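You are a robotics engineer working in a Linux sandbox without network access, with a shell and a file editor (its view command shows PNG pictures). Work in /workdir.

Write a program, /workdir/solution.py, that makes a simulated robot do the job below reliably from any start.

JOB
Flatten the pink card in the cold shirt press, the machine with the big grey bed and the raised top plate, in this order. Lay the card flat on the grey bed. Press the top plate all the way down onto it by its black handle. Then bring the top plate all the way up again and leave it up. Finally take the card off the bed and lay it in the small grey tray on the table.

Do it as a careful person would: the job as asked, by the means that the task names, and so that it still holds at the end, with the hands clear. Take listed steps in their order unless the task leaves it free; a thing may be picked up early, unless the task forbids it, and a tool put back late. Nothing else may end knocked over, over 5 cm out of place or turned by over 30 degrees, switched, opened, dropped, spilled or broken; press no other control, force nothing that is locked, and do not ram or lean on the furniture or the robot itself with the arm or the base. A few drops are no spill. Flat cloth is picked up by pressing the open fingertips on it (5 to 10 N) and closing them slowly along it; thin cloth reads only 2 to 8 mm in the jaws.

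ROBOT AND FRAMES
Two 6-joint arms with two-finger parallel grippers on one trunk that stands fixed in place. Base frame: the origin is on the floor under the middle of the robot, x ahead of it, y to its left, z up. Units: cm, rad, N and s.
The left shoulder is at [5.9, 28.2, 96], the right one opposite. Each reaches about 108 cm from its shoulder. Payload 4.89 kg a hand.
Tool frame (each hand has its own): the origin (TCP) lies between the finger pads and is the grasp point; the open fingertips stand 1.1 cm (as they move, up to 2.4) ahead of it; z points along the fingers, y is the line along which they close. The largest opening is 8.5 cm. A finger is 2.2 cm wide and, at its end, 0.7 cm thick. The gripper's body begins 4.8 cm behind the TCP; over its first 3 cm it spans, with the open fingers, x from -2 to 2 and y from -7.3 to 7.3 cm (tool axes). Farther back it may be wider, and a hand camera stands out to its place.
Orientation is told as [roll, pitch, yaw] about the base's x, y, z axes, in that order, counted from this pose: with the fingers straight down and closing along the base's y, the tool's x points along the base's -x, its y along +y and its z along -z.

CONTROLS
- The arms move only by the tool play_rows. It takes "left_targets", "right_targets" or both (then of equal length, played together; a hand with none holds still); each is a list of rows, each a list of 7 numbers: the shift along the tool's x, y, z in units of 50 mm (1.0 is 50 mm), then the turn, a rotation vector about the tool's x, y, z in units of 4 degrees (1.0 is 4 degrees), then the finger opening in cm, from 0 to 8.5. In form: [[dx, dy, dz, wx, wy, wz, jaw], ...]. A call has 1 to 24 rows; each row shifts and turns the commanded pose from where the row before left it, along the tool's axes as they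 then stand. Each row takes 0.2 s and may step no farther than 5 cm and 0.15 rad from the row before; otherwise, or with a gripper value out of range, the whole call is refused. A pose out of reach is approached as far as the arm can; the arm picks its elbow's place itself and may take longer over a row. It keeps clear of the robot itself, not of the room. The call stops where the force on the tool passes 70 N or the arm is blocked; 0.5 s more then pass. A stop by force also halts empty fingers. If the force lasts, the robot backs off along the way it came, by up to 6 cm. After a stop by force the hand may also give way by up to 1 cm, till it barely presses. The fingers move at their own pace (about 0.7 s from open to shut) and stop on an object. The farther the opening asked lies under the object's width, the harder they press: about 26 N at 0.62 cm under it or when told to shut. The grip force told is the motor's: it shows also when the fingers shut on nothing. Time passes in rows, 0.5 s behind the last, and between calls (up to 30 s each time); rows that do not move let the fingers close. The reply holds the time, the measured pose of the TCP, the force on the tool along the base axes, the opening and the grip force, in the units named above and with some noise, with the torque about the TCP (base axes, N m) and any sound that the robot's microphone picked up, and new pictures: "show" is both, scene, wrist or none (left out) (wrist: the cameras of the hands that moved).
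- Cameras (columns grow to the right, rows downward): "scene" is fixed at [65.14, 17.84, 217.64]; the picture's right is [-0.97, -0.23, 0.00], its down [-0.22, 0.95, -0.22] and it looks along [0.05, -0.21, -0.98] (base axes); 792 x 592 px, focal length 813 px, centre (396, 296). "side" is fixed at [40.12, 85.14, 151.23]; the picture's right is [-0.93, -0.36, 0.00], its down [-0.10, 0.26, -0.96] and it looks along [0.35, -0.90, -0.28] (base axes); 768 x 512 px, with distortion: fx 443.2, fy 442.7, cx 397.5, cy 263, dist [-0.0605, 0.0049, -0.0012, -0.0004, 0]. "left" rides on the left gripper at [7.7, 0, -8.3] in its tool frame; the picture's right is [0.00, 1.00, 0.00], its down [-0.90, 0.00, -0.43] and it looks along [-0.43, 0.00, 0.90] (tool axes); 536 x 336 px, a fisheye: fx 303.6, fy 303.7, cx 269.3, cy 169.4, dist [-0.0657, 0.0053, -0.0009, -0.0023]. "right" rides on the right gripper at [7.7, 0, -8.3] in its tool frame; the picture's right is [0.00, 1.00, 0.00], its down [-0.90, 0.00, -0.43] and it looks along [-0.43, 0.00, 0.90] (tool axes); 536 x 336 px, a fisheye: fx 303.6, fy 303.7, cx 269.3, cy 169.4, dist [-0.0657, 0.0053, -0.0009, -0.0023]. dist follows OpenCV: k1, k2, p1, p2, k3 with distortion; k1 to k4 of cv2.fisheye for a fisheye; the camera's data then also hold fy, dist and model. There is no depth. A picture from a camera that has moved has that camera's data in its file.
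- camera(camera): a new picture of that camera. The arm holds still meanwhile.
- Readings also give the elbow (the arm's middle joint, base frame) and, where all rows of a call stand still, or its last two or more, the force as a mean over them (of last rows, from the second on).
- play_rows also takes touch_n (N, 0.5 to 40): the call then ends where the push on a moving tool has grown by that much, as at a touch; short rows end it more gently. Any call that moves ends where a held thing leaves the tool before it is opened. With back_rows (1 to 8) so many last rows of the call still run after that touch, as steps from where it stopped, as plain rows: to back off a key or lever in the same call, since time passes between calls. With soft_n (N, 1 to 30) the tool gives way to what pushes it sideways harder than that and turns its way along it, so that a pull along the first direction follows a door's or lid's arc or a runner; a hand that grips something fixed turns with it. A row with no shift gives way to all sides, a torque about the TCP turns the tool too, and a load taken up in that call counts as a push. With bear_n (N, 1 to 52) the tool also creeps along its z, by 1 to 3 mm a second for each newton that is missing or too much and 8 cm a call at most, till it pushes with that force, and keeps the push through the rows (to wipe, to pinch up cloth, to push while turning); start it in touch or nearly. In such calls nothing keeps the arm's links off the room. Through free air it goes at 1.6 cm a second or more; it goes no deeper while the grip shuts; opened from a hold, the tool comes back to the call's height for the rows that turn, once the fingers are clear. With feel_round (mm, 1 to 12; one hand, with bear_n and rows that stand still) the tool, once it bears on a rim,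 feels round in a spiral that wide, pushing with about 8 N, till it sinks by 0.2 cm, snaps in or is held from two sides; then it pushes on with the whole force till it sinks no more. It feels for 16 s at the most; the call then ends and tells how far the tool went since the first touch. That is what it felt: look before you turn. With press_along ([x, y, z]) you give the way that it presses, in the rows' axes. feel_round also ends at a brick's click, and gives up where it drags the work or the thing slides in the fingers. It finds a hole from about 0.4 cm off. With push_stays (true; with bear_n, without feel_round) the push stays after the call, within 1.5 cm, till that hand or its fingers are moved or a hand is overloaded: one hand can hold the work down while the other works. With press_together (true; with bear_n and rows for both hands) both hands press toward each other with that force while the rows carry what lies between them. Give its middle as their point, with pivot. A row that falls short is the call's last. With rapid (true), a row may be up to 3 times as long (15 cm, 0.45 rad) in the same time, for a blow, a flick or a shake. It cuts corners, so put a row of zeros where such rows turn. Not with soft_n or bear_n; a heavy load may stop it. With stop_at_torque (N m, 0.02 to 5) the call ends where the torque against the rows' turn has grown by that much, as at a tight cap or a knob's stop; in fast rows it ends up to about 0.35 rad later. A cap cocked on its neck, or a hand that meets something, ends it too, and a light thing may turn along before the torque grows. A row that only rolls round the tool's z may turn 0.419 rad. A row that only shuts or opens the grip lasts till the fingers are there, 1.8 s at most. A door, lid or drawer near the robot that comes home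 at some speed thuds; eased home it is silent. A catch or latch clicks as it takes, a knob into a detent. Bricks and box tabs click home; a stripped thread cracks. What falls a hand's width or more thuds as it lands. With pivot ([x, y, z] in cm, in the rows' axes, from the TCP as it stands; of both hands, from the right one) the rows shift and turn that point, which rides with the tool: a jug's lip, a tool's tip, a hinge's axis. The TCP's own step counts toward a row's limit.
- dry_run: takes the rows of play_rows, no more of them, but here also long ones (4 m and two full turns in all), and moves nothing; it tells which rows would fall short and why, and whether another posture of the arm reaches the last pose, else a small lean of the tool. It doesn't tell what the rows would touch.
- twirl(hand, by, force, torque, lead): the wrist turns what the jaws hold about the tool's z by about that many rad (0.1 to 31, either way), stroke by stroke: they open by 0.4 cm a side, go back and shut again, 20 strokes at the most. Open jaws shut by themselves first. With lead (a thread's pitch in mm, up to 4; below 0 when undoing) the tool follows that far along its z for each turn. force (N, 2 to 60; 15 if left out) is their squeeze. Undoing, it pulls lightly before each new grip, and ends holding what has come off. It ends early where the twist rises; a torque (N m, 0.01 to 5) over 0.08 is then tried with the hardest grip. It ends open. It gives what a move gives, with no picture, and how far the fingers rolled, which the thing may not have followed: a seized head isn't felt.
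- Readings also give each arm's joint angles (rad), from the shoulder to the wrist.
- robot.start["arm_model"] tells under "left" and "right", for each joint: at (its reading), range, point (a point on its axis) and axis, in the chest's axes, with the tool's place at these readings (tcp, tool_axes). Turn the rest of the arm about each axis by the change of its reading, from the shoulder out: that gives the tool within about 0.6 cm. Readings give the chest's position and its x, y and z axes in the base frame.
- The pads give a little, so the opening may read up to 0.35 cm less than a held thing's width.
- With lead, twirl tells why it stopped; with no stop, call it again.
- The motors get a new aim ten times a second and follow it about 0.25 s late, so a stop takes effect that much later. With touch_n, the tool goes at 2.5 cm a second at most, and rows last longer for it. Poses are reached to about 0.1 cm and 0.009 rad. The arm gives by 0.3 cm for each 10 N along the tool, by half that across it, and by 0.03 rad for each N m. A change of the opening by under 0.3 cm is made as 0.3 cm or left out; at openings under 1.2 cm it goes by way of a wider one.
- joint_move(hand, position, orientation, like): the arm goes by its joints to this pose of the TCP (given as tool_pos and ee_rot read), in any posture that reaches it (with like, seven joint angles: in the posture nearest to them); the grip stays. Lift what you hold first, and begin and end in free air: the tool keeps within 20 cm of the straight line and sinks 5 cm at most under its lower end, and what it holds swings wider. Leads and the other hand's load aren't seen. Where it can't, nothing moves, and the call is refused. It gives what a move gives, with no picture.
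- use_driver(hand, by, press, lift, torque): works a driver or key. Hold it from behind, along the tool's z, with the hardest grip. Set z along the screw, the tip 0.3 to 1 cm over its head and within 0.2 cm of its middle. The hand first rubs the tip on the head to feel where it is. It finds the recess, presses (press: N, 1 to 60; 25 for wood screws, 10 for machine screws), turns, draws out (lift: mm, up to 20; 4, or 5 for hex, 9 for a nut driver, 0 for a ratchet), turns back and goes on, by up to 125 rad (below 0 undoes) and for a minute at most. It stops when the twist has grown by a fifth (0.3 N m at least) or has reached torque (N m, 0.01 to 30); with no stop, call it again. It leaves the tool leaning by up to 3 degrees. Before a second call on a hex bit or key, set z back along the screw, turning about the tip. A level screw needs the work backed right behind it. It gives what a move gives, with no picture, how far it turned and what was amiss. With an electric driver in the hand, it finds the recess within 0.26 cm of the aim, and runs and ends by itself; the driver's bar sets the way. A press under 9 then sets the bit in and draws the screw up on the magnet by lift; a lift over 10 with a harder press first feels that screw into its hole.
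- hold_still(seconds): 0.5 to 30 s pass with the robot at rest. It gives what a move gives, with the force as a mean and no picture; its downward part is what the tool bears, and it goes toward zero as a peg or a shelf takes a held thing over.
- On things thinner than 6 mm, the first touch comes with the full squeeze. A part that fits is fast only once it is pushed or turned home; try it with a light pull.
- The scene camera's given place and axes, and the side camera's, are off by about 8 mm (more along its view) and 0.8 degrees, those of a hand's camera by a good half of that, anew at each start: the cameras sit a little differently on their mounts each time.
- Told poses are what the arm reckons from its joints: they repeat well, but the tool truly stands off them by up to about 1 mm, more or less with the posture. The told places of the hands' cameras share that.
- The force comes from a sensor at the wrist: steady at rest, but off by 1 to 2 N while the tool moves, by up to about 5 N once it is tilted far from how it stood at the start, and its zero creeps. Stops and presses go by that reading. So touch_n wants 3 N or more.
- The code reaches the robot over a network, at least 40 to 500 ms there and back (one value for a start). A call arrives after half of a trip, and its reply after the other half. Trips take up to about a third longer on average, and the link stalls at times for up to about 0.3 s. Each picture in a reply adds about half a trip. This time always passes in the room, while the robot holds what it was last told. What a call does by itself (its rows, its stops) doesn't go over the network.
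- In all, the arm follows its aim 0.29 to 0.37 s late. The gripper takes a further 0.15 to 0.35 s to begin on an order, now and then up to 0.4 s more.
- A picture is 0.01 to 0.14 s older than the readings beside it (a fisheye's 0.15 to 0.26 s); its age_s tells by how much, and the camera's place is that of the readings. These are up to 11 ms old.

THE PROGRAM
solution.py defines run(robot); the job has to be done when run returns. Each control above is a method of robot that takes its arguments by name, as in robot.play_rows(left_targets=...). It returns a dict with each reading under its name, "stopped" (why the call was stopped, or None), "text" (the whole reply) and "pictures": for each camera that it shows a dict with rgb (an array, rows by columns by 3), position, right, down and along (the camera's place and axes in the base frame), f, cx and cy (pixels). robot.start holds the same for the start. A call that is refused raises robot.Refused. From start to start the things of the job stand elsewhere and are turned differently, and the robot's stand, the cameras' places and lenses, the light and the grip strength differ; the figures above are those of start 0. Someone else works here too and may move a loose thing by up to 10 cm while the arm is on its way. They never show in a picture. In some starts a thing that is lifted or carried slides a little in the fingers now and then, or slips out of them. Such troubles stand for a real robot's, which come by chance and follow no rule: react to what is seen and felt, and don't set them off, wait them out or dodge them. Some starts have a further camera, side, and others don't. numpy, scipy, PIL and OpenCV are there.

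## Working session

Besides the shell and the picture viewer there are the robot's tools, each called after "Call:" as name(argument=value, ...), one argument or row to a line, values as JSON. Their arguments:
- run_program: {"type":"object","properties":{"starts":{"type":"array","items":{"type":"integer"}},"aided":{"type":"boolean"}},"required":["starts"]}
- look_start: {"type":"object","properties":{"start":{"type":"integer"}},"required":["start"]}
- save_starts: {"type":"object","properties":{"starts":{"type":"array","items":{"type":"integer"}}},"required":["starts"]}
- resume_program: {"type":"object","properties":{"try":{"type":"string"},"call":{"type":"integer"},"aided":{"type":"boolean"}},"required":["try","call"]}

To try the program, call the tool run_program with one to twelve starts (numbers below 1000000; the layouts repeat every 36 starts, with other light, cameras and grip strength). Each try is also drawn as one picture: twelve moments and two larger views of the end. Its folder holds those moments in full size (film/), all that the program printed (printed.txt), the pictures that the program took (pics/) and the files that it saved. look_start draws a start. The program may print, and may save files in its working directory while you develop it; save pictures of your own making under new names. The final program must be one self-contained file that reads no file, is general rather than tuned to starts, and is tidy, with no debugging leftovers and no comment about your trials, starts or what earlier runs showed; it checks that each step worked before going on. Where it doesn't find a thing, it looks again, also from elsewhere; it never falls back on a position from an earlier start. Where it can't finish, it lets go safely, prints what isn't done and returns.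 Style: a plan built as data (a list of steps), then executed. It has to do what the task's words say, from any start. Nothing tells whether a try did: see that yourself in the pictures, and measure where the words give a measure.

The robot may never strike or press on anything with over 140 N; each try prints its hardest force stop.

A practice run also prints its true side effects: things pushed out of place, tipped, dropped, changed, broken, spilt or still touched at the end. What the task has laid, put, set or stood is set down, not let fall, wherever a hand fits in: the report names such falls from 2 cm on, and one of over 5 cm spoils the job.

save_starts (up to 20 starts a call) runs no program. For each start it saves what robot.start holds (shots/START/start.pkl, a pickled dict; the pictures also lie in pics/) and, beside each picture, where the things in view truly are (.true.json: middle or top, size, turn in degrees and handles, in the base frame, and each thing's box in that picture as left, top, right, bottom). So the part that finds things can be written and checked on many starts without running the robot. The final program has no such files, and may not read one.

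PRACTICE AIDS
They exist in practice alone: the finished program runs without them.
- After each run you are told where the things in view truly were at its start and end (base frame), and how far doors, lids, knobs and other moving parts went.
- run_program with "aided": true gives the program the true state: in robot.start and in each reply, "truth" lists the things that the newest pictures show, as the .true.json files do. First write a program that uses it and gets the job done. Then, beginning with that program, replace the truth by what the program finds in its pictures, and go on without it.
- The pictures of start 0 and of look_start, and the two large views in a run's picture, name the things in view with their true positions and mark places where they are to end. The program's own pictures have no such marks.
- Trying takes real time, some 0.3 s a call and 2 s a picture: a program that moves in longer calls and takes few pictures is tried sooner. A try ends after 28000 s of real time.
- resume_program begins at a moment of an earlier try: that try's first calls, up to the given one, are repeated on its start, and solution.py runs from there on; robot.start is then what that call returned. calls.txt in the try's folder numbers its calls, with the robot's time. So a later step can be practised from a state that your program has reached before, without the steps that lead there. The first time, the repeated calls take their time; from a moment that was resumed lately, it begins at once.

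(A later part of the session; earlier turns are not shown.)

View /workdir/dev/m1.png

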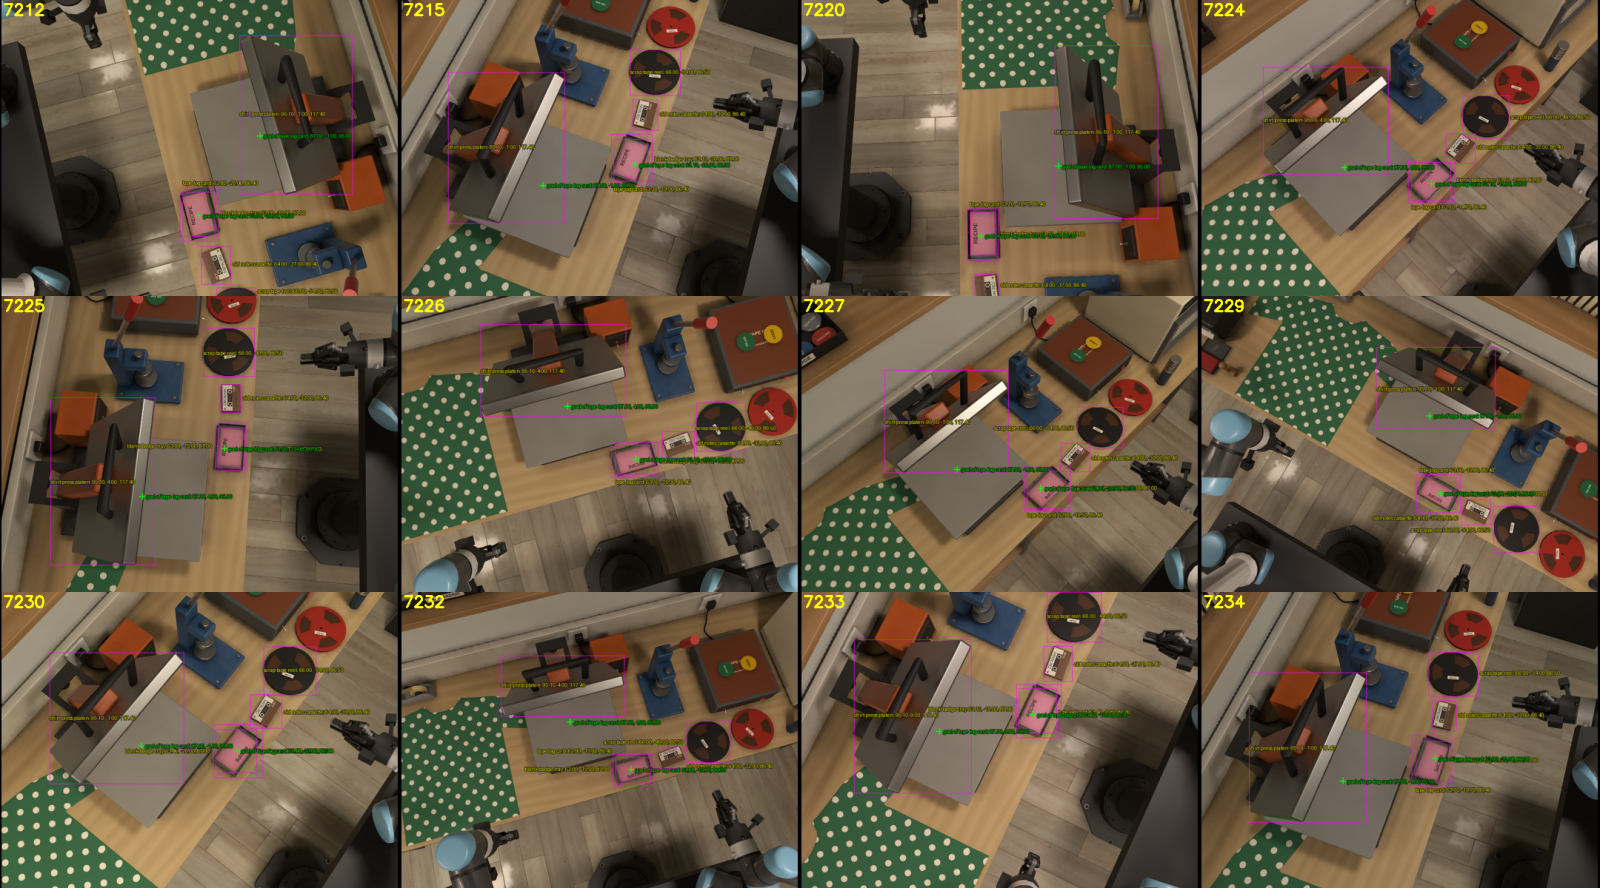

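```bash
cd /workdir; ls; wc -l solution.py; sed -n 1,450p solution.py
```

```text
dev
pics
runs
shots
solution.py
start0
888 solution.py
"""Flatten the pink card in the cold shirt press, then lay it in the grey tray.

The left hand looks, slides the card until it juts over an edge, and works the
press's handle. The right hand takes the card by its faces, carries it, and helps
to lift the handle out of its catch. Every place comes from the cameras or from
touch. Lengths are in cm, angles in degrees, forces in N; a pose is a 4 x 4 matrix.
"""
from collections import namedtuple
from contextlib import suppress

import cv2
import numpy as np
from numpy.linalg import inv, norm
from scipy.ndimage import gaussian_filter1d
from scipy.optimize import least_squares
from scipy.spatial.transform import Rotation

# Sizes of the things. Depth runs away from the robot, width across it.
CARD_DEPTH, CARD_WIDTH, CARD_THICK = 7.6, 12.7, 0.24
TRAY_DEPTH, TRAY_WIDTH, TRAY_HEIGHT, TRAY_WALL, TRAY_FLOOR = 9.0, 15.0, 2.0, 0.4, 0.3
BED_WIDTH, BED_THICK, BED_RISE = 36.0, 2.0, 9.0
HINGE_BACK, HINGE_UP = 40.5, 6.0                # from the middle of the bed's front edge
HANDLE_OUT, HANDLE_UP = 45.45, 5.0              # from the hinge, with the plate shut
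HANDLE_RADIUS, PLATE_RAISED = 1.1, 55.0


class Setback(Exception):
    """Something did not go as planned; the step may be tried again."""


# ---------------------------------------------------------------- geometry

def frame(x=0.0, y=0.0, z=0.0, yaw=0.0, pitch=0.0, roll=0.0):
    pose = np.eye(4)
    pose[:3, :3] = Rotation.from_euler("xyz", [roll, pitch, yaw], degrees=True).as_matrix()
    pose[:3, 3] = x, y, z
    return pose


def apply(pose, points):
    return np.asarray(points) @ pose[:3, :3].T + pose[:3, 3]


def offset(base, pose):
    """Where a rectangle lies on a base: x, y, z and its turn, between -90 and 90."""
    local = inv(base) @ pose
    yaw = np.degrees(np.arctan2(local[1, 0], local[0, 0]))
    return (*local[:3, 3], (yaw + 90) % 180 - 90)


def tilt(pose):
    return np.degrees(np.arccos(np.clip(pose[2, 2], -1, 1)))


def distance(one, other):
    return norm((one - other)[:3, 3])


def rectangle(depth, width):
    x, y = depth / 2, width / 2
    return [(-x, -y), (x, -y), (x, y), (-x, y), (-x, -y)]


def corners(base, card):
    """The card's corners, seen from a base."""
    return apply(inv(base) @ card, [(x, y, 0) for x, y in rectangle(CARD_DEPTH, CARD_WIDTH)[1:]])


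# ---------------------------------------------------------------- perception

class View:
    """A picture and the pose of its camera, corrected by the error of its mount."""

    def __init__(self, picture, mount=np.eye(4)):
        self.lens = picture
        self.told = np.eye(4)
        self.told[:3] = np.array([picture[k] for k in ("right", "down", "along", "position")]).T
        self.pose = self.told @ mount
        smooth = cv2.GaussianBlur(picture["rgb"].astype(np.float32), (0, 0), 0.8)
        self.image = np.log(smooth + 4)

    def colours(self, points):
        """Log colours at a 2-D array of points; NaN where they are out of sight."""
        lens = self.lens
        x, y, z = np.moveaxis(apply(inv(self.pose), points), -1, 0)
        off_axis = np.hypot(x, y) + 1e-9
        angle = np.arctan2(off_axis, z)
        if lens.get("model") == "fisheye":
            bend = np.polyval([*lens["dist"][::-1], 1], angle ** 2)
            x, y = x / off_axis * angle * bend, y / off_axis * angle * bend
        else:
            k1, k2, p1, p2, k3 = lens.get("dist", [0] * 5)
            x, y = x / np.maximum(z, 1), y / np.maximum(z, 1)
            r2 = x * x + y * y
            bend = np.polyval([k3, k2, k1, 1], r2)
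            x, y = (x * bend + 2 * p1 * x * y + p2 * (r2 + 2 * x * x),
                    y * bend + 2 * p2 * x * y + p1 * (r2 + 2 * y * y))
        column = np.where(angle < 1.1, lens["f"] * x + lens["cx"], -9)
        row = np.clip(lens.get("fy", lens["f"]) * y + lens["cy"], -9, 9999)
        return cv2.remap(self.image, column.astype(np.float32), row.astype(np.float32),
                         cv2.INTER_LINEAR, borderValue=(np.nan,) * 3)


def ramp(value, low, high):
    return np.clip((value - low) / (high - low), 0, 1)


def hues(colours):
    return colours[..., 0] - colours[..., 1], colours[..., 2] - colours[..., 1]


def pink(colours):
    red, blue = hues(colours)
    return (ramp(red + blue, 0, 0.45) * ramp(red, 1.1, 0.85) * ramp(blue, 0.45, 0.3)
            * ramp(blue, -0.4, -0.25) * ramp(colours[..., 0], 4.0, 4.4))


def wooden(colours):
    red, blue = hues(colours)
    return ramp(red - 2 * blue, 0.25, 1.1)


def not_wooden(colours):
    return 1 - wooden(colours)


def pale_grey(colours):
    red, blue = hues(colours)
    return ramp(np.hypot(red - 0.08, blue + 0.11), 0.33, 0.08) * ramp(colours[..., 1], 3.6, 5.0)


class Shape:
    """The outline of a slab's top face, and the colour that tells it from what is round it."""

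    def __init__(self, corners, height, colour, yaws, contrast):
        points, normals = [], []
        for start, end in zip(corners, corners[1:]):
            start, end = np.array([*start, 0.0]), np.array([*end, 0.0])
            length = norm(end - start)
            along = (end - start) / length
            for part in np.linspace(0.6, length - 0.6, int(length * 2)):
                points.append(start + part * along)
                normals.append([along[1], -along[0], 0])
        self.points, self.normals = np.array(points), np.array(normals)
        self.height, self.colour, self.yaws, self.contrast = height, colour, yaws, contrast


CARD = Shape(rectangle(CARD_DEPTH, CARD_WIDTH), CARD_THICK, pink, range(-90, 90, 5), 0.4)
TRAY = Shape(rectangle(TRAY_DEPTH, TRAY_WIDTH), TRAY_HEIGHT, not_wooden, range(-90, 90, 5), 0.3)
TABLE = Shape([(0, 25), (0, -25)], 0, wooden, range(-20, 21, 2), 0.12)
BED = Shape([(14, BED_WIDTH / 2), (0, BED_WIDTH / 2), (0, -BED_WIDTH / 2), (14, -BED_WIDTH / 2)],
            BED_THICK, pale_grey, range(-20, 21, 2), 0.3)

# How far a fit may move a pose: x, y, z, yaw, pitch, roll.
ON_PLANE = np.array([3, 3, 1e-3, 10, 1e-3, 1e-3])
ANY_HEIGHT = np.array([3, 3, 3, 10, 1e-3, 1e-3])
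ANY_TILT = np.array([3, 3, 3, 10, 10, 10])
MOUNT_ERROR = np.array([0.5, 0.5, 0.5, 0.6, 0.6, 0.6])


def plane_grid(base, xs, ys):
    x, y = np.meshgrid(xs, ys, indexing="ij")
    return apply(base, np.stack([x, y, np.zeros_like(x)], -1))


def spot_pink(views):
    """The point within reach where several views agree on a pink patch, or None."""
    xs, ys = np.arange(30.0, 110), np.arange(-60.0, 60)
    best, spot = 0.8, None
    for z in range(66, 106):
        grid = plane_grid(frame(z=z), xs, ys)
        seen = sum(np.nan_to_num(pink(view.colours(grid))) for view in views)
        patch = cv2.GaussianBlur(seen, (0, 0), 2.5) - cv2.GaussianBlur(seen, (0, 0), 8)
        if patch.max() > best:
            best, spot = patch.max(), frame(*grid.reshape(-1, 3)[patch.argmax()])
    return spot


def search(views, shape, base, x_range, y_range):
    """The best match of an outline in the plane of base: its contrast and its pose."""
    cell = 0.4
    half = int((norm(shape.points, axis=1).max() + 3) / cell)
    xs, ys = (np.arange(low - half * cell, high + half * cell, cell)
              for low, high in (x_range, y_range))
    layers = np.array([shape.colour(view.colours(plane_grid(base, xs, ys))) for view in views])
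    seen = np.isfinite(layers).sum(0)
    image = np.where(seen, np.nansum(layers, 0) / np.maximum(seen, 1), 0.5).astype(np.float32)
    band = np.array([0.4, 0.8, 1.2, 1.6, 2.0])
    best, pose = -np.inf, None
    for yaw in shape.yaws:
        kernel = np.zeros((2 * half + 1,) * 2, np.float32)
        for sign in (-1, 1):
            points = shape.points[:, None] - sign * band[:, None] * shape.normals[:, None]
            index = np.rint(apply(frame(yaw=yaw), points.reshape(-1, 3)) / cell).astype(int) + half
            np.add.at(kernel, (index[:, 0], index[:, 1]), sign / len(index))
        score = cv2.matchTemplate(image, kernel, cv2.TM_CCORR)
        if score.max() > best:
            i, j = np.unravel_index(score.argmax(), score.shape)
            best, pose = score.max(), base @ frame(xs[i + half], ys[j + half], yaw=yaw)
    return best, pose


def edge_rays(view, shape, pose, reach):
    """Outline points near which the view shows an edge, their normals, and the rays to it."""
    eye = apply(inv(pose), view.pose[:3, 3])
    facing = ((eye - shape.points) * shape.normals).sum(1) > 0
    points = shape.points - np.outer(facing, [0, 0, shape.height])
    pitch = norm(eye) / view.lens["f"] / 3
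    margin = 9
    count = int(reach / pitch) + margin
    shifts = pitch * np.arange(-count, count + 1)
    samples = apply(pose, points[:, None] + shifts[:, None] * shape.normals[:, None])
    colours = view.colours(samples)
    visible = np.isfinite(colours).all((1, 2))
    colours = np.nan_to_num(colours)
    profile = shape.colour(colours)
    peak = gaussian_filter1d(profile, 4, axis=1, order=1)[:, margin:-margin].argmin(1) + margin
    each = np.arange(len(points))
    drop = profile[each, peak - margin] - profile[each, peak + margin]
    keep = visible & (drop > shape.contrast)
    # The edge lies where the inner colour has half given way to the outer one.
    window = np.exp(colours[each[:, None], peak[:, None] + np.arange(-margin, margin + 1)])
    window -= window[:, -1:]
    inner = (window * window[:, :1]).sum(2) / ((window[:, :1] ** 2).sum(2) + 1)
    shift = shifts[peak] + pitch * (np.clip(inner, 0, 1).sum(1) - margin - 0.5)
    rays = apply(inv(view.pose) @ pose, points + shift[:, None] * shape.normals)
    return points[keep], shape.normals[keep], rays[keep]


def edge_misses(camera, pose, points, normals, rays):
    """How far outside the outline the rays pass."""
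    local = inv(pose) @ camera
    eye, rays = local[:3, 3], rays @ local[:3, :3].T
    hits = eye + rays * ((points[:, 2] - eye[2]) / rays[:, 2])[:, None]
    return ((hits - points) * normals).sum(1)


def fit(views, shape, pose, freedom, calibrate=False):
    """Fit an outline to the edges in the views: its pose, and the share that is matched.

    With calibrate, the views' common camera mount is corrected as well.
    """
    spread = np.r_[freedom, MOUNT_ERROR] if calibrate else freedom
    change = np.zeros(len(spread))

    def cameras(values):
        return [view.told @ frame(*values[6:]) if calibrate else view.pose for view in views]

    def misses(values):
        return np.concatenate([edge_misses(camera, pose @ frame(*values[:6]), *edge)
                               for camera, edge in zip(cameras(values), edges)])

    for reach in (1.2, 0.6, 0.3):
        edges = [edge_rays(view, shape, pose @ frame(*change[:6]), reach) for view in views]
        change = least_squares(lambda values: np.r_[misses(values), 0.1 * values / spread], change,
                               x_scale=spread, loss="cauchy", f_scale=reach / 4).x
        for view, camera in zip(views, cameras(change)):
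            view.pose = camera
    matched = (abs(misses(change)) < 0.12).sum() / len(shape.points) / len(views)
    return pose @ frame(*change[:6]), matched


def find(views, shape, base, x_range, y_range, freedom=ON_PLANE, share=0.5):
    """The pose of a shape near the plane of base, or None if it is not clearly there."""
    contrast, pose = search(views, shape, base, x_range, y_range)
    if contrast < shape.contrast:
        return None
    pose, matched = fit(views, shape, pose, freedom)
    return pose if matched >= share else None


def still_there(view, shape, pose, slack=1.0):
    seen = find([view], shape, pose, (-10, 10), (-10, 10), share=0.2)
    return seen is not None and distance(seen, pose) < slack


def match_card(view, planes):
    """The card's pose on one of the planes, or tilted if that fits clearly better; or None."""
    best, card = 0.5, None
    for plane in planes:
        _, guess = search([view], CARD, plane, (-12, 12), (-12, 12))
        for freedom, handicap in ((ON_PLANE, 0), (ANY_TILT, 0.1)):
            pose, matched = fit([view], CARD, guess, freedom)
            if matched - handicap > best:
                best, card = matched - handicap, pose
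    return card


def plate_angle(view, hinge):
    """The plate's angle, from where its dark handle shows; None if it does not."""
    bar = [(-HANDLE_OUT, y, HANDLE_UP) for y in np.linspace(-5, 7, 25)]
    best, found = 0.3, None
    for angle in np.arange(30, 70, 0.1):
        middle = apply(hinge @ frame(pitch=angle), bar)
        across = np.cross(hinge[:3, 1], middle[0] - view.pose[:3, 3])
        shifts = np.outer([-1.6, -1.2, -0.3, 0, 0.3, 1.2, 1.6], across / norm(across))
        light = view.colours(middle + shifts[:, None])[..., 1].mean(1)
        darkness = min(light[:2].mean(), light[5:].mean()) - light[2:5].mean()
        if darkness > best:
            best, found = darkness, angle
    return found


# ---------------------------------------------------------------- motion

LEFT, RIGHT = 1, -1
OPEN, NARROW, AJAR, SHUT = 8.5, 3.0, 1.4, 0.0   # openings of the jaws
DOWN = np.diag([-1.0, 1, -1, 1])                # the tool with its fingers straight down
LEFT_SHOULDER = (5.9, 28.2)


def level(side, pitch):
    """The tool pointing ahead and down by pitch, one jaw over the other, its camera to a side."""
    return frame(pitch=pitch - 90) @ frame(yaw=-90 * side) @ DOWN


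def over(pose, height, back=0.0, aside=0.0, yaw=-90.0, lean=0.0):
    """The tool above a thing; its camera faces along yaw."""
    return frame(*pose[:3, 3], yaw=yaw) @ frame(-back, aside, height, pitch=lean) @ DOWN


def within_reach(pose):
    """An upright pose of the left hand, drawn toward the shoulder as far as the arm needs."""
    way = pose[:2, 3] - LEFT_SHOULDER
    excess = max(norm(way) - (109 - pose[2, 3] / 3), 0)
    return frame(*(-excess * way / norm(way))) @ pose


def to_vector(pose):
    return np.r_[pose[:3, 3], Rotation.from_matrix((pose @ DOWN)[:3, :3]).as_rotvec()]


def to_pose(vector):
    pose = frame(*vector[:3])
    pose[:3, :3] = Rotation.from_rotvec(vector[3:]).as_matrix()
    return pose @ DOWN


class Hand:
    """One arm. Each move starts from the measured pose, so errors do not add up."""

    def __init__(self, robot, readings, name):
        self.robot, self.readings, self.name, self.jaw = robot, readings, name, OPEN

    def reading(self, key):
        return np.array(self.readings[f"{self.name}_{key}"])

    @property
    def pose(self):
        roll, pitch, yaw = np.degrees(self.reading("ee_rot"))
        return frame(*self.reading("tool_pos"), yaw, pitch, roll) @ DOWN

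    def holds(self, thickness):
        return self.jaw == SHUT and 0.4 * thickness < self.reading("finger_gap") < thickness + 0.6

    def move(self, *poses, step=2.5, turn=0.12, jaw=None, rest=1, **options):
        """Go through the poses in rows of at most step and turn; True if a touch ended it."""
        self.jaw = self.jaw if jaw is None else jaw
        path = [self.pose]
        for pose in poses:
            start, end = to_vector(path[-1]), to_vector(pose)
            count = np.ceil(max(norm((end - start)[:3]) / step, norm((end - start)[3:]) / turn))
            path += [to_pose(vector) for vector in np.linspace(start, end, int(count) + 1)[1:]]
        path += path[-1:] * rest
        rows = []
        for before, after in zip(path, path[1:]):
            change = inv(before) @ after
            spin = Rotation.from_matrix(change[:3, :3]).as_rotvec(degrees=True)
            rows.append(np.r_[change[:3, 3] / 5, spin / 4, self.jaw].tolist())
        for first in range(0, len(rows), 24):
            targets = {f"{self.name}_targets": rows[first:first + 24]}
            reply = self.robot.play_rows(**targets, **options)
            self.readings.update(reply)
            if "as much as was asked" in (reply["stopped"] or ""):
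                return True
            if reply["stopped"] or "out of reach" in reply["text"]:
                raise Setback(reply["stopped"] or f"the {self.name} hand could not reach")
        return False

    def shift(self, x=0.0, y=0.0, z=0.0, **options):
        return self.move(frame(x, y, z) @ self.pose, **options)

    def withdraw(self, length, **options):
        return self.move(self.pose @ frame(z=-length), **options)

    def take_posture(self, pose, joints):
        angles = Rotation.from_matrix((pose @ DOWN)[:3, :3]).as_euler("xyz")
        reply = self.robot.joint_move(hand=self.name, position=pose[:3, 3].tolist(),
                                      orientation=angles.tolist(), like=joints)
        self.readings.update(reply)


# ---------------------------------------------------------------- the job

LEFT_REST = frame(50, 34, 120) @ DOWN
RIGHT_REST = frame(44, -36, 112) @ level(RIGHT, 20)
RIGHT_POSTURE = [-0.07, -0.41, 0, 2.12, -0.22, -1.5, 1.55]   # wrist above the tool, clear of tops
LOOKOUTS = [(28, -4), (-20, 12), (46, 14)]                   # pairs of places to look from, in y
TRIES = 4

EDGE_X = 1.1            # the card's middle lies this far inside an edge when it is taken
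TURN_X = 5.0            # there is room to turn the card this far inside the table's edge
ROOM_X = 9.5            # an upright hand fits this far inside the bed's edge
BED_REACH = 18.0        # a leaning hand fits this far inside the bed's edge
TABLE_REACH = 11.0      # and this far inside the table's
CARRY_PITCH, TRAY_PITCH = 25.0, 30.0
GRIP_ASIDE = 5.0        # each hand takes the handle this far from its middle
CATCH_SHARE = 40.0      # what the right hand bears of the pull that frees the catch


class Job:
    """What is known of the scene, and the actions that the plan is made of."""

    def __init__(self, robot):
        self.robot, self.readings = robot, dict(robot.start)
        self.left = Hand(robot, self.readings, "left")
        self.right = Hand(robot, self.readings, "right")
        self.mount = np.eye(4)                      # the error of the left camera's mount
        self.table = self.bed = self.hinge = None   # table and bed: mid front edge
        self.card = self.tray = None
        self.top = None                             # the table or the bed: what the card lies on
        self.held = None                            # the card in the right tool's frame
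        self.plate = self.plate_up = None           # the plate's angle, now and when raised

    # ---- looking

    def travel(self, goal, jaw=OPEN):
        """Take the left hand to a pose or over it, keeping well above the bed and the table."""
        ground = self.card if self.table is None else self.table
        clear = 0 if ground is None else ground[2, 3] + BED_RISE + 5
        ends = [frame(z=max(clear - pose[2, 3], 0)) @ pose for pose in (self.left.pose, goal)]
        self.left.move(*ends, jaw=jaw)

    def look(self, viewpoint=None):
        if viewpoint is not None:
            if self.bed is not None:
                viewpoint = frame(min(self.bed[0, 3] + 4 - viewpoint[0, 3], 0)) @ viewpoint
            self.travel(within_reach(viewpoint))
        self.readings.update(self.robot.hold_still(seconds=0.5))
        return View(self.robot.camera(camera="left")["pictures"]["left"], self.mount)

    def spot_card(self):
        """Roughly where the card is, from the fixed camera and from two lookouts."""
        for pair in LOOKOUTS:
            self.travel(LEFT_REST)
            views = [View(self.robot.camera(camera="scene")["pictures"]["scene"])]
            spot = spot_pink(views + [self.look(frame(54, y, 118) @ DOWN) for y in pair])
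            if spot is not None:
                return spot
        raise Setback("the card is not in sight")
```

```bash
cd /workdir; sed -n 450,900p solution.py
```

```text
        raise Setback("the card is not in sight")

    def find_card_and_table(self):
        """See the card from four sides, which also gives the table and the camera's mount."""
        self.card = self.spot_card()
        views = [self.look(over(self.card, 26, yaw=0))]
        card = find(views, CARD, self.card, (-12, 12), (-12, 12), ANY_HEIGHT)
        if card is None:
            raise Setback("the card is not where it showed")
        views += [self.look(over(card, 16, back=2, aside=2, yaw=-85)),
                  self.look(over(card, 16, back=5, aside=8, yaw=0, lean=-25)),
                  self.look(over(card, 16, back=2, aside=-2, yaw=85))]
        card, share = fit(views, CARD, card, ANY_HEIGHT, calibrate=True)
        if share < 0.8:
            raise Setback("the views of the card disagree")
        self.card, self.mount = card, inv(views[0].told) @ views[0].pose
        table = find(views[1::2], TABLE, frame(*card[:3, 3]) @ frame(z=-CARD_THICK),
                     (-20, 0), (0, 0.5), share=0.3)
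        if table is None:
            raise Setback("the table's edge is not in sight")
        self.table = table

    def find_bed(self):
        plane = self.table @ frame(z=BED_RISE)
        for y in (0, 12, -12):
            views = [self.look(over(plane @ frame(8, y), 17, yaw=0))]
            bed = find(views, BED, plane, (5, 30), (-25, 25))
            if bed is None:
                continue
            views.append(self.look(over(bed, 14, back=4, aside=3)))
            bed, share = fit(views, BED, bed, ON_PLANE)
            if share > 0.4:
                self.bed, self.hinge = bed, bed @ frame(HINGE_BACK, 0, HINGE_UP)
                self.table = self.table @ frame(y=offset(self.table, bed)[1])
                return
        raise Setback("the bed is not in sight")

    def find_tray(self):
        plane = self.table @ frame(z=TRAY_HEIGHT)
        for y in (-6, 10, -14, 26):
            view = self.look(over(plane @ frame(4, y), 22, yaw=0))
            tray = find([view], TRAY, plane, (3, 22), (y - 30, y + 30), share=0.3)
            if tray is not None:
                tray = find([self.look(over(tray, 12))], TRAY, tray, (-2, 2), (-2, 2))
            if tray is not None:
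                self.tray = self.table @ frame(*offset(self.table, tray))
                return
        raise Setback("the tray is not in sight")

    def find_handle(self):
        """Measure the plate's angle from in front of the raised handle."""
        self.travel(LEFT_REST)
        for standoff in (15, 20, 11):
            self.left.move(self.handle_pose(LEFT, PLATE_RAISED) @ frame(z=-standoff))
            angle = plate_angle(self.look(), self.hinge)
            if angle is not None:
                self.left.move(LEFT_REST)
                self.plate = angle
                self.plate_up = self.plate_up or angle
                return
        raise Setback("the handle is not in sight")

    def find_card(self):
        """Look at the card from right above; where it is gone, search for it. Gives the view."""
        for _ in range(TRIES):
            before = self.card
            view = self.look(over(before, 14))
            card = match_card(view, [top @ frame(*offset(top, before)[:2], CARD_THICK)
                                     for top in (self.table, self.bed)])
            self.card = self.spot_card() if card is None else card
            if card is not None and distance(card, before) < 3:
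                self.top = self.bed if offset(self.bed, card)[2] > -1.5 else self.table
                if not self.lies_flat():
                    views = [view, self.look(over(card, 14, yaw=85))]
                    self.card, _ = fit(views, CARD, card, ANY_TILT)
                return view
        raise Setback("the card could not be seen clearly")

    def lies_flat(self):
        return abs(corners(self.top, self.card)[:, 2]).max() < 1.5

    def check_scene(self):
        if any(thing is None for thing in (self.card, self.bed, self.tray, self.plate)):
            raise Setback("not everything was found")

    # ---- sliding the card with the left hand

    def press_down(self, spot, jaw, force, slack=1):
        """Set the fingertips down at a spot. Gives the options that keep the push up,
        or None if the card has meanwhile been moved by more than the slack."""
        above = frame(z=4.7) @ spot @ DOWN
        self.travel(above, jaw)
        if self.lies_flat():
            if self.left.move(above, step=0.5, touch_n=6):
                raise Setback("something is in the fingers' way")
            if not still_there(self.look(), CARD, self.card, slack):
                return None
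        if not self.left.move(frame(z=-6) @ above, step=0.4, touch_n=3):
            raise Setback("the fingertips met nothing")
        push = {"bear_n": force, "press_along": (-self.left.pose[2, :3]).tolist()}
        self.left.move(rest=3, **push)
        return push

    def drag_card(self, goal):
        """Drag the card by its leading side; the hand leans back to keep clear of the press."""
        way = (goal - self.card)[:2, 3]
        x, y, _, _ = offset(self.top, frame(*2 * way / max(norm(way), 2)) @ self.card)
        x = np.clip(x, 3, BED_REACH if self.top is self.bed else TABLE_REACH)
        push = self.press_down(self.top @ frame(x, y, pitch=-25), NARROW, 6, slack=2)
        if push:
            self.left.shift(*way, step=0.7, **push)
            self.left.shift(z=2)
            self.card = frame(*way) @ self.card

    def push_card(self):
        """Square the card between the open fingers and push it part way over the edge."""
        x, y, _, yaw = offset(self.top, self.card)
        square = 90 if yaw < -8 else -90
        push = self.press_down(self.top @ frame(x, y, yaw=square + yaw), OPEN, 4)
        if push:
            z = offset(self.top, self.left.pose)[2]
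            overshoot = -16 * np.sign(yaw) if abs(yaw) > 3 else 0
            end = EDGE_X - (OPEN - CARD_DEPTH) / 2 - 0.2
            stages = [(x, square + overshoot), (x, square), (end, square), (EDGE_X, square)]
            self.left.move(*[self.top @ frame(x, y, z, yaw) @ DOWN for x, yaw in stages],
                           step=0.4, turn=0.08, **push)
            self.left.shift(z=3, step=1)
            self.card = self.top @ frame(EDGE_X, y, CARD_THICK)

    def sweep(self, *poses):
        """Lead the nearly shut fingers through the poses, ready to stop at a touch."""
        self.travel(poses[0], AJAR)
        if any(self.left.move(pose, step=0.4, touch_n=5) for pose in poses):
            raise Setback("something is in the fingers' way")

    def sweep_rim(self):
        """Push a card off the tray's rim by its raised edge: into the tray, or out to the left."""
        walls = [self.tray @ frame(yaw=90 * turn) @ frame(size / 2 - TRAY_WALL)
                 for turn, size in enumerate([TRAY_DEPTH, TRAY_WIDTH] * 2)]
        side = np.argmax([corners(wall, self.card)[:, 0].max() for wall in walls])
        wall, gap, yaw = walls[side], 2.2, 0 if side % 2 else -90
        if offset(wall, self.card)[0] > 0:
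            if side != 1:
                raise Setback("the card lies out of reach beside the tray")
            wall, gap = wall @ frame(2, yaw=180), 3.8
        x, y, _ = corners(wall, self.card).T
        aside = 0.6 * np.average(y, weights=np.maximum(x, 0.01))
        if side == 0:
            aside = min(aside, offset(wall, self.bed)[1] - BED_WIDTH / 2 - 2.5)
        self.press_down(self.table @ frame(TURN_X, self.lane() + 5, yaw=yaw), AJAR, 3)
        rim = offset(wall, self.left.pose)[2] + TRAY_HEIGHT + CARD_THICK / 3
        stages = [(x.max() + 2.4, -1), (gap, -1), (gap, 0), (0.6, 0), (gap, 1)]
        self.sweep(*[over(wall @ frame(x, aside), rim + z, yaw=yaw) for x, z in stages])
        self.find_tray()

    def sweep_base(self):
        """Push a card that leans on the press's base along it, so that it drops flat."""
        y = offset(self.table, self.card)[1] - CARD_WIDTH / 2 - 2.5
        self.sweep(*[over(self.table @ frame(TABLE_REACH, y), 3, yaw=0, lean=-25)
                     for y in (y, BED_WIDTH / 2 - 1)])

    def lane(self):
        """Where along the table's edge the card is clear of the tray."""
        return max(offset(self.table, self.tray)[1] + 20, 0)

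    def slide_to_edge(self):
        """Slide the card until it lies square, juts over the edge and is clear of the tray."""
        for _ in range(2 * TRIES):
            self.find_card()
            if self.in_tray():
                raise Setback("the card already lies in the tray")
            x, y, _, yaw = offset(self.top, self.card)
            lane, room = (0, ROOM_X) if self.top is self.bed else (self.lane(), TURN_X + 1.2)
            flat = self.lies_flat()
            in_lane = flat and abs(y - lane) < 3
            if in_lane and abs(x - EDGE_X) < 0.5 and abs(yaw) < 6:
                return
            if not flat and distance(self.card, self.tray) < (TRAY_WIDTH + CARD_WIDTH) / 2:
                self.sweep_rim()
            elif not flat and self.top is self.table:
                self.sweep_base()
            elif in_lane and (EDGE_X if abs(yaw) < 3 else TURN_X - 1) < x < room:
                self.push_card()
            else:
                self.drag_card(self.top @ frame(TURN_X, lane))
        raise Setback("the card would not come to the edge")

    # ---- carrying the card with the right hand

    def grip_card(self):
        """Take the jutting side of the card by its faces."""
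        x, y, _, yaw = offset(self.top, self.card)
        grip = self.top @ frame(-2.85, y, 0.3) @ level(RIGHT, 0)
        self.travel(over(self.card, 16, back=13, aside=2))
        self.right.move(frame(-4, -6, 8) @ grip @ frame(z=-4), grip @ frame(z=-4), jaw=NARROW)
        if not still_there(self.look(), CARD, self.card):
            raise Setback("the card was moved")
        if self.right.move(grip, step=0.6, touch_n=5):
            self.right.withdraw(0.4)
        self.right.move(jaw=SHUT)
        if not self.right.holds(CARD_THICK):
            raise Setback("the jaws missed the card")
        self.held = inv(grip) @ self.top @ frame(x, y, 0.3 + CARD_THICK / 2, yaw)
        self.travel(LEFT_REST)
        self.right.shift(z=1)

    def carry(self, *edges, pitch=CARRY_PITCH, **options):
        """Take the card's lowered far edge through these poses; True if a touch ended it."""
        hold = frame(pitch=pitch) @ frame(-CARD_DEPTH / 2, 0, CARD_THICK) @ inv(self.held)
        try:
            touched = self.right.move(*[edge @ hold for edge in edges], **{"step": 2, **options})
        finally:
            self.card = self.right.pose @ self.held
        if not self.right.holds(CARD_THICK):
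            raise Setback("the card slipped out")
        return touched

    def release_card(self):
        """With the far edge resting, let the card slide gently off the lower finger."""
        self.right.move(jaw=AJAR)
        self.right.withdraw(3.5, step=0.5)
        self.retire_right()

    def lay_on_bed(self):
        _, y, z, _ = offset(self.bed, self.right.pose @ self.held)
        if z < 0:
            self.carry(self.bed @ frame(-7, y, max(z, 3 - BED_RISE)),
                       self.bed @ frame(-4.5, y, 1.5))
        self.carry(self.bed @ frame(12, 0, 1.5))
        if not self.carry(self.bed @ frame(12, 0, -1.5), step=0.3, touch_n=3):
            raise Setback("the card did not meet the bed")
        self.release_card()

    def check_on_bed(self):
        self.find_card()
        x, y, _ = corners(self.bed, self.card).T
        inside = x.min() > 1 and abs(y).max() < BED_WIDTH / 2 - 1
        if not (self.top is self.bed and self.lies_flat() and inside):
            raise Setback("the card does not lie flat on the bed")

    def tray_floor(self, x, z):
        return self.tray @ frame(x, 0, z + TRAY_FLOOR - TRAY_HEIGHT)

    def hover_over_tray(self):
        """Bring the card just above the tray, and see how it sits in the fingers now."""
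        _, y, z, _ = offset(self.bed, self.right.pose @ self.held)
        if z > -BED_RISE / 2:
            self.carry(self.bed @ frame(-4.5, y, z), pitch=0)
        self.carry(self.bed @ frame(-6.5, y, 4.5 - BED_RISE))
        self.carry(self.tray_floor(0.6, 3.2), pitch=TRAY_PITCH)
        view = self.look(over(self.tray, 17, back=9, aside=2))
        card = find([view], CARD, self.card, (-3, 3), (-3, 3), share=0.4)
        if card is None:
            raise Setback("the held card is not in sight")
        self.held = self.held @ frame(*offset(self.card, card))
        if not still_there(view, TRAY, self.tray):
            raise Setback("the tray was moved")

    def lay_in_tray(self):
        wall = TRAY_DEPTH / 2 - TRAY_WALL - 0.3
        self.carry(self.tray_floor(wall - 0.7, 2.5), self.tray_floor(wall - 0.7, 0.6),
                   self.tray_floor(wall, 0.5), pitch=TRAY_PITCH, step=0.6)
        if not self.carry(self.tray_floor(wall, -1), pitch=TRAY_PITCH, step=0.2, touch_n=3):
            raise Setback("the card did not meet the tray")
        self.release_card()
        self.card = self.tray_floor(0, CARD_THICK)

    def in_tray(self):
        """Whether the card lies flat below the rim, as near the middle as the walls keep it."""
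        x, y, _, _ = offset(self.tray, self.card)
        return self.lies_flat() and abs(x) < 1.1 and abs(y) < 1.6

    def check_in_tray(self):
        tray = find([self.find_card()], TRAY, self.tray, (-11, 11), (-11, 11), share=0.3)
        if tray is not None:
            self.tray = self.table @ frame(*offset(self.table, tray))
        if tray is None or not self.in_tray():
            raise Setback("the card does not lie flat in the tray")

    # ---- working the press

    def handle_pose(self, side, angle):
        """A hand on the handle, turned inward so that there is room for the other."""
        bar = apply(frame(pitch=angle), (-HANDLE_OUT, side * GRIP_ASIDE, HANDLE_UP))
        return self.hinge @ frame(*bar) @ level(side, 12 + angle / 3) @ frame(pitch=-15)

    def felt_angle(self):
        x, _, z, _ = offset(self.hinge, self.left.pose)
        return np.degrees(np.arctan2(z, -x) - np.arctan2(HANDLE_UP, HANDLE_OUT))

    def grip_handle(self):
        if self.left.holds(2 * HANDLE_RADIUS):
            return
        grip = self.handle_pose(LEFT, self.plate)
        self.travel(LEFT_REST)
        self.left.move(grip @ frame(z=-15), grip @ frame(z=-6), jaw=6)
        if self.left.move(grip, step=0.6, touch_n=8):
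            raise Setback("the fingers bumped into the handle")
        self.left.move(jaw=SHUT)
        if not self.left.holds(2 * HANDLE_RADIUS):
            raise Setback("the jaws missed the handle")

    def turn_plate(self, angle, **options):
        """Lead the handle along its arc; True if a touch ended it."""
        start = self.left.pose @ inv(self.handle_pose(LEFT, self.plate))
        angles = np.linspace(self.plate, angle, int(abs(angle - self.plate) / 2) + 2)[1:]
        touched = self.left.move(*[start @ self.handle_pose(LEFT, a) for a in angles], **options)
        self.plate = self.felt_angle() if touched else angle
        if not self.left.holds(2 * HANDLE_RADIUS):
            raise Setback("the handle slipped out")
        return touched

    def shut_plate(self):
        self.turn_plate(3)
        if not self.turn_plate(-2.5, step=0.2, touch_n=18):
            raise Setback("the plate did not meet the bed")

    def check_plate_down(self):
        if self.plate > 1.2:
            raise Setback("the plate is not all the way down")

    def free_catch(self):
        """The catch holds harder than one grip can pull, so the right hand lifts from below."""
        if self.plate > 3:
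            return
        hook = self.handle_pose(RIGHT, self.plate) @ frame(z=1)
        hook = frame(z=OPEN / 2 - HANDLE_RADIUS - 0.6) @ hook
        self.right.move(hook @ frame(z=-10), hook @ frame(z=-5), jaw=OPEN)
        if self.right.move(hook, step=0.6, touch_n=8):
            raise Setback("the fingers bumped into the handle")
        idle, lift = self.right.reading("wrist_force"), 0
        try:
            while norm(self.right.reading("wrist_force") - idle) < CATCH_SHARE and lift < 3.5:
                self.right.shift(z=0.5, step=0.25, rest=2)
                lift += 0.5
            self.turn_plate(5.5, step=0.3)
        finally:
            self.right.shift(z=-lift, step=0.5)
        self.retire_right()

    def raise_plate(self):
        self.turn_plate(min(self.plate, self.plate_up - 8))
        self.turn_plate(self.plate_up - 2)
        self.turn_plate(self.plate_up + 3, step=0.2, touch_n=8)
        self.retire_left()

    def check_plate_up(self):
        if self.plate > self.plate_up - 10:
            self.find_handle()
        if self.plate < self.plate_up - 0.8:
            raise Setback("the plate is not all the way up")

    # ---- making ready and clearing away

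    def ready_right(self):
        if distance(self.right.pose, RIGHT_REST) > 3:
            self.right.take_posture(RIGHT_REST, RIGHT_POSTURE)

    def retire_right(self):
        if distance(self.right.pose, RIGHT_REST) > 3:
            self.right.move(self.right.pose @ frame(z=-11), RIGHT_REST)

    def retire_left(self):
        if self.left.jaw == SHUT:
            if self.left.holds(2 * HANDLE_RADIUS):
                self.plate = self.felt_angle()
            self.left.move(jaw=6)
        if tilt(self.left.pose @ DOWN) > 45 and distance(self.left.pose, self.hinge) < 55:
            self.left.withdraw(12)
        self.travel(LEFT_REST)

    def let_go(self):
        """Free both hands and bring them to rest; a card that is held goes back on the bed."""
        with suppress(Setback):
            self.retire_left()
        with suppress(Setback):
            if self.right.holds(CARD_THICK):
                self.lay_on_bed()
        with suppress(Setback):
            if self.right.holds(CARD_THICK):
                self.right.shift(z=-2 * BED_RISE, step=0.4, touch_n=4)
                self.release_card()
            self.right.move(jaw=max(self.right.jaw, AJAR))
            self.retire_right()

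    def check_hands_clear(self):
        if max(distance(self.left.pose, LEFT_REST), distance(self.right.pose, RIGHT_REST)) > 3:
            raise Setback("the hands are not clear")


# ---------------------------------------------------------------- the plan

Step = namedtuple("Step", "goal actions check")

PLAN = [
    Step("find the card, the press and the tray",
         [Job.ready_right, Job.find_card_and_table, Job.find_bed, Job.find_tray, Job.find_handle],
         Job.check_scene),
    Step("lay the card flat on the bed",
         [Job.slide_to_edge, Job.grip_card, Job.lay_on_bed],
         Job.check_on_bed),
    Step("press the top plate all the way down",
         [Job.grip_handle, Job.shut_plate],
         Job.check_plate_down),
    Step("bring the top plate all the way up",
         [Job.grip_handle, Job.free_catch, Job.raise_plate],
         Job.check_plate_up),
    Step("lay the card in the tray",
         [Job.find_tray, Job.slide_to_edge, Job.grip_card, Job.hover_over_tray, Job.lay_in_tray],
         Job.check_in_tray),
    Step("move the hands clear",
         [Job.let_go],
         Job.check_hands_clear),
]


def perform(job, actions):
    """Do the actions in turn. After a setback, let go safely and give False."""
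    try:
        for action in actions:
            action(job)
    except (Setback, job.robot.Refused) as setback:
        print(f"Setback in {action.__name__}: {setback}")
        job.let_go()
        return False
    return True


def run(robot):
    job = Job(robot)
    for index, step in enumerate(PLAN):
        for _ in range(TRIES):
            perform(job, step.actions)
            if perform(job, [step.check]):
                break
        else:
            print("Not done: " + "; ".join(rest.goal for rest in PLAN[index:]) + ".")
            return
    print("Done: the card was pressed and lies in the tray.")
```

View /workdir/start0/pics/000_scene.png

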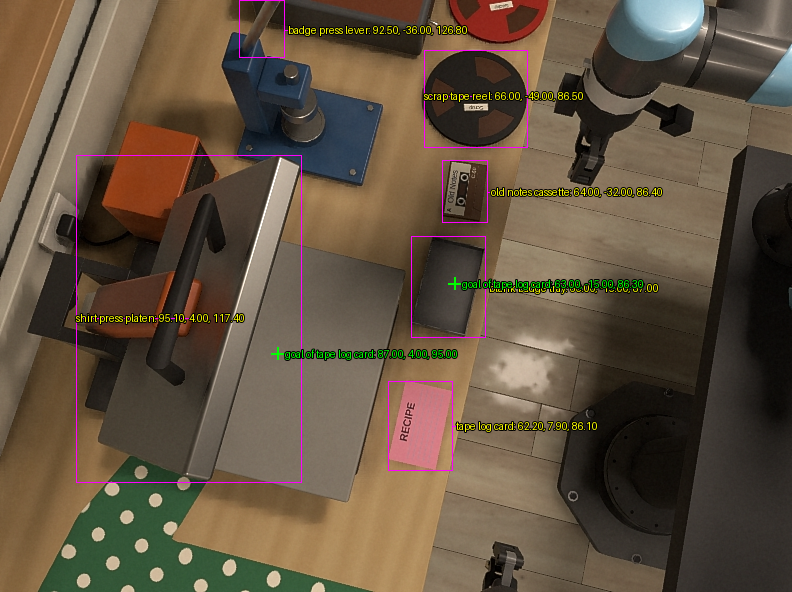

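```bash
cd /workdir; ls dev runs runs/022 | head -100; ls shots | head -50; f=$(ls shots/*/pics/*scene*.true.json | head -1); echo $f; cat $f; cat dev/build.sh
```

```text
dev:
a_vision.py
b_motion.py
b_motion_v1.txt
build.sh
cam.py
cases.py
clear.py
col.py
exp1.py
exp2.py
exp3.py
exp4.py
exp5.py
exp6.py
exp7.py
h1.py
h2.py
k2.py
kin.py
lib0.py
lib1.py
m1.png
m2.png
mkcases.py
mont.py
show.py
stat.py
summ.py
t1.py
t2.py
t3.py
t4.py
t5.py
t6.py
test_drop.py
test_resume.py
test_tray.py
z_dev.py

runs:
003_start2
004_start0
005_start2
006_start2
007_start6
008_start6
009_start0
009_start1
009_start10
009_start11
009_start19
009_start22
009_start3
009_start4
009_start5
009_start7
009_start8
009_start9
010_start10
010_start19
010_start22
010_start5
010_start8
010_start9
011_start2
011_start5
012_start2
012_start5
013_start120
013_start121
013_start122
013_start123
013_start124
013_start125
013_start126
013_start127
013_start128
013_start129
013_start131
013_start135
014_start121
014_start123
014_start127
014_start208
014_start319
014_start431
015_start0
015_start1
015_start10
015_start22
015_start28
015_start4
016_start0
016_start1
016_start10
016_start19
016_start2
016_start22
016_start28
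0
1
10
11
12
13
14
15
16
17
18
19
2
20
21
22
23
24
25
26
27
28
29
3
30
31
32
33
34
35
4
5
6
7
8
9
shots/0/pics/000_scene.true.json
{"time_s": 0.0, "things": [{"name": "tape log card", "centre": [62.2, 7.9, 86.1], "size": [12.7, 7.6, 0.2], "yaw": -89.0, "tilt": 0, "foot_top_z": [86.0, 86.2], "box": [388, 381, 452, 470]}, {"name": "shirt press bed", "top": [87.0, 4.0, 95.0], "size": [35.0, 33.0], "yaw": -90.0}, {"name": "shirt press platen", "centre": [95.1, 4.0, 117.4], "handles": [[88.5, 4.0, 141.1]], "moves": "turns", "axis": [0.0, 1.0, 0.0], "pivot": [110.5, 4.0, 101.0], "now": 55.0, "shut_open": [0.0, 55.0], "box": [76, 155, 301, 482]}, {"name": "blank badge tray", "top": [63.0, -15.0, 86.3], "size": [14.2, 8.2], "yaw": -90.0}, {"name": "old notes cassette", "centre": [64.0, -32.0, 86.4], "size": [10.0, 6.4, 0.9], "yaw": -85.0, "tilt": 0, "foot_top_z": [86.0, 86.9], "box": [442, 160, 487, 222]}, {"name": "blank badge tray", "centre": [63.0, -15.0, 87.0], "size": [15.0, 9.0, 2.0], "yaw": -90.0, "tilt": 0, "foot_top_z": [86.0, 88.0], "box": [411, 236, 485, 337]}, {"name": "badge press lever", "centre": [92.5, -36.0, 126.8], "handles": [[90.2, -36.0, 132.0]], "moves": "turns", "axis": [0.0, -1.0, 0.0], "pivot": [100.0, -36.0, 109.0], "now": -0.0, "shut_open": [0.0, 60.0], "box": [239, 0, 284, 57]}, {"name": "scrap tape reel", "centre": [66.0, -49.0, 86.5], "size": [17.8, 17.8, 1.0], "yaw": 15.0, "tilt": 0, "foot_top_z": [86.0, 87.0], "box": [424, 50, 527, 147]}]}#!/bin/bash
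cd /workdir
if [ "$1" = clean ]; then cat dev/a_vision.py dev/b_motion.py > solution.py; else cat dev/a_vision.py dev/b_motion.py dev/z_dev.py $1 > solution.py; fi
python3 -m py_compile solution.py && rm -rf __pycache__ && wc -l solution.pyls: cannot access 'runs/022': No such file or directory
```

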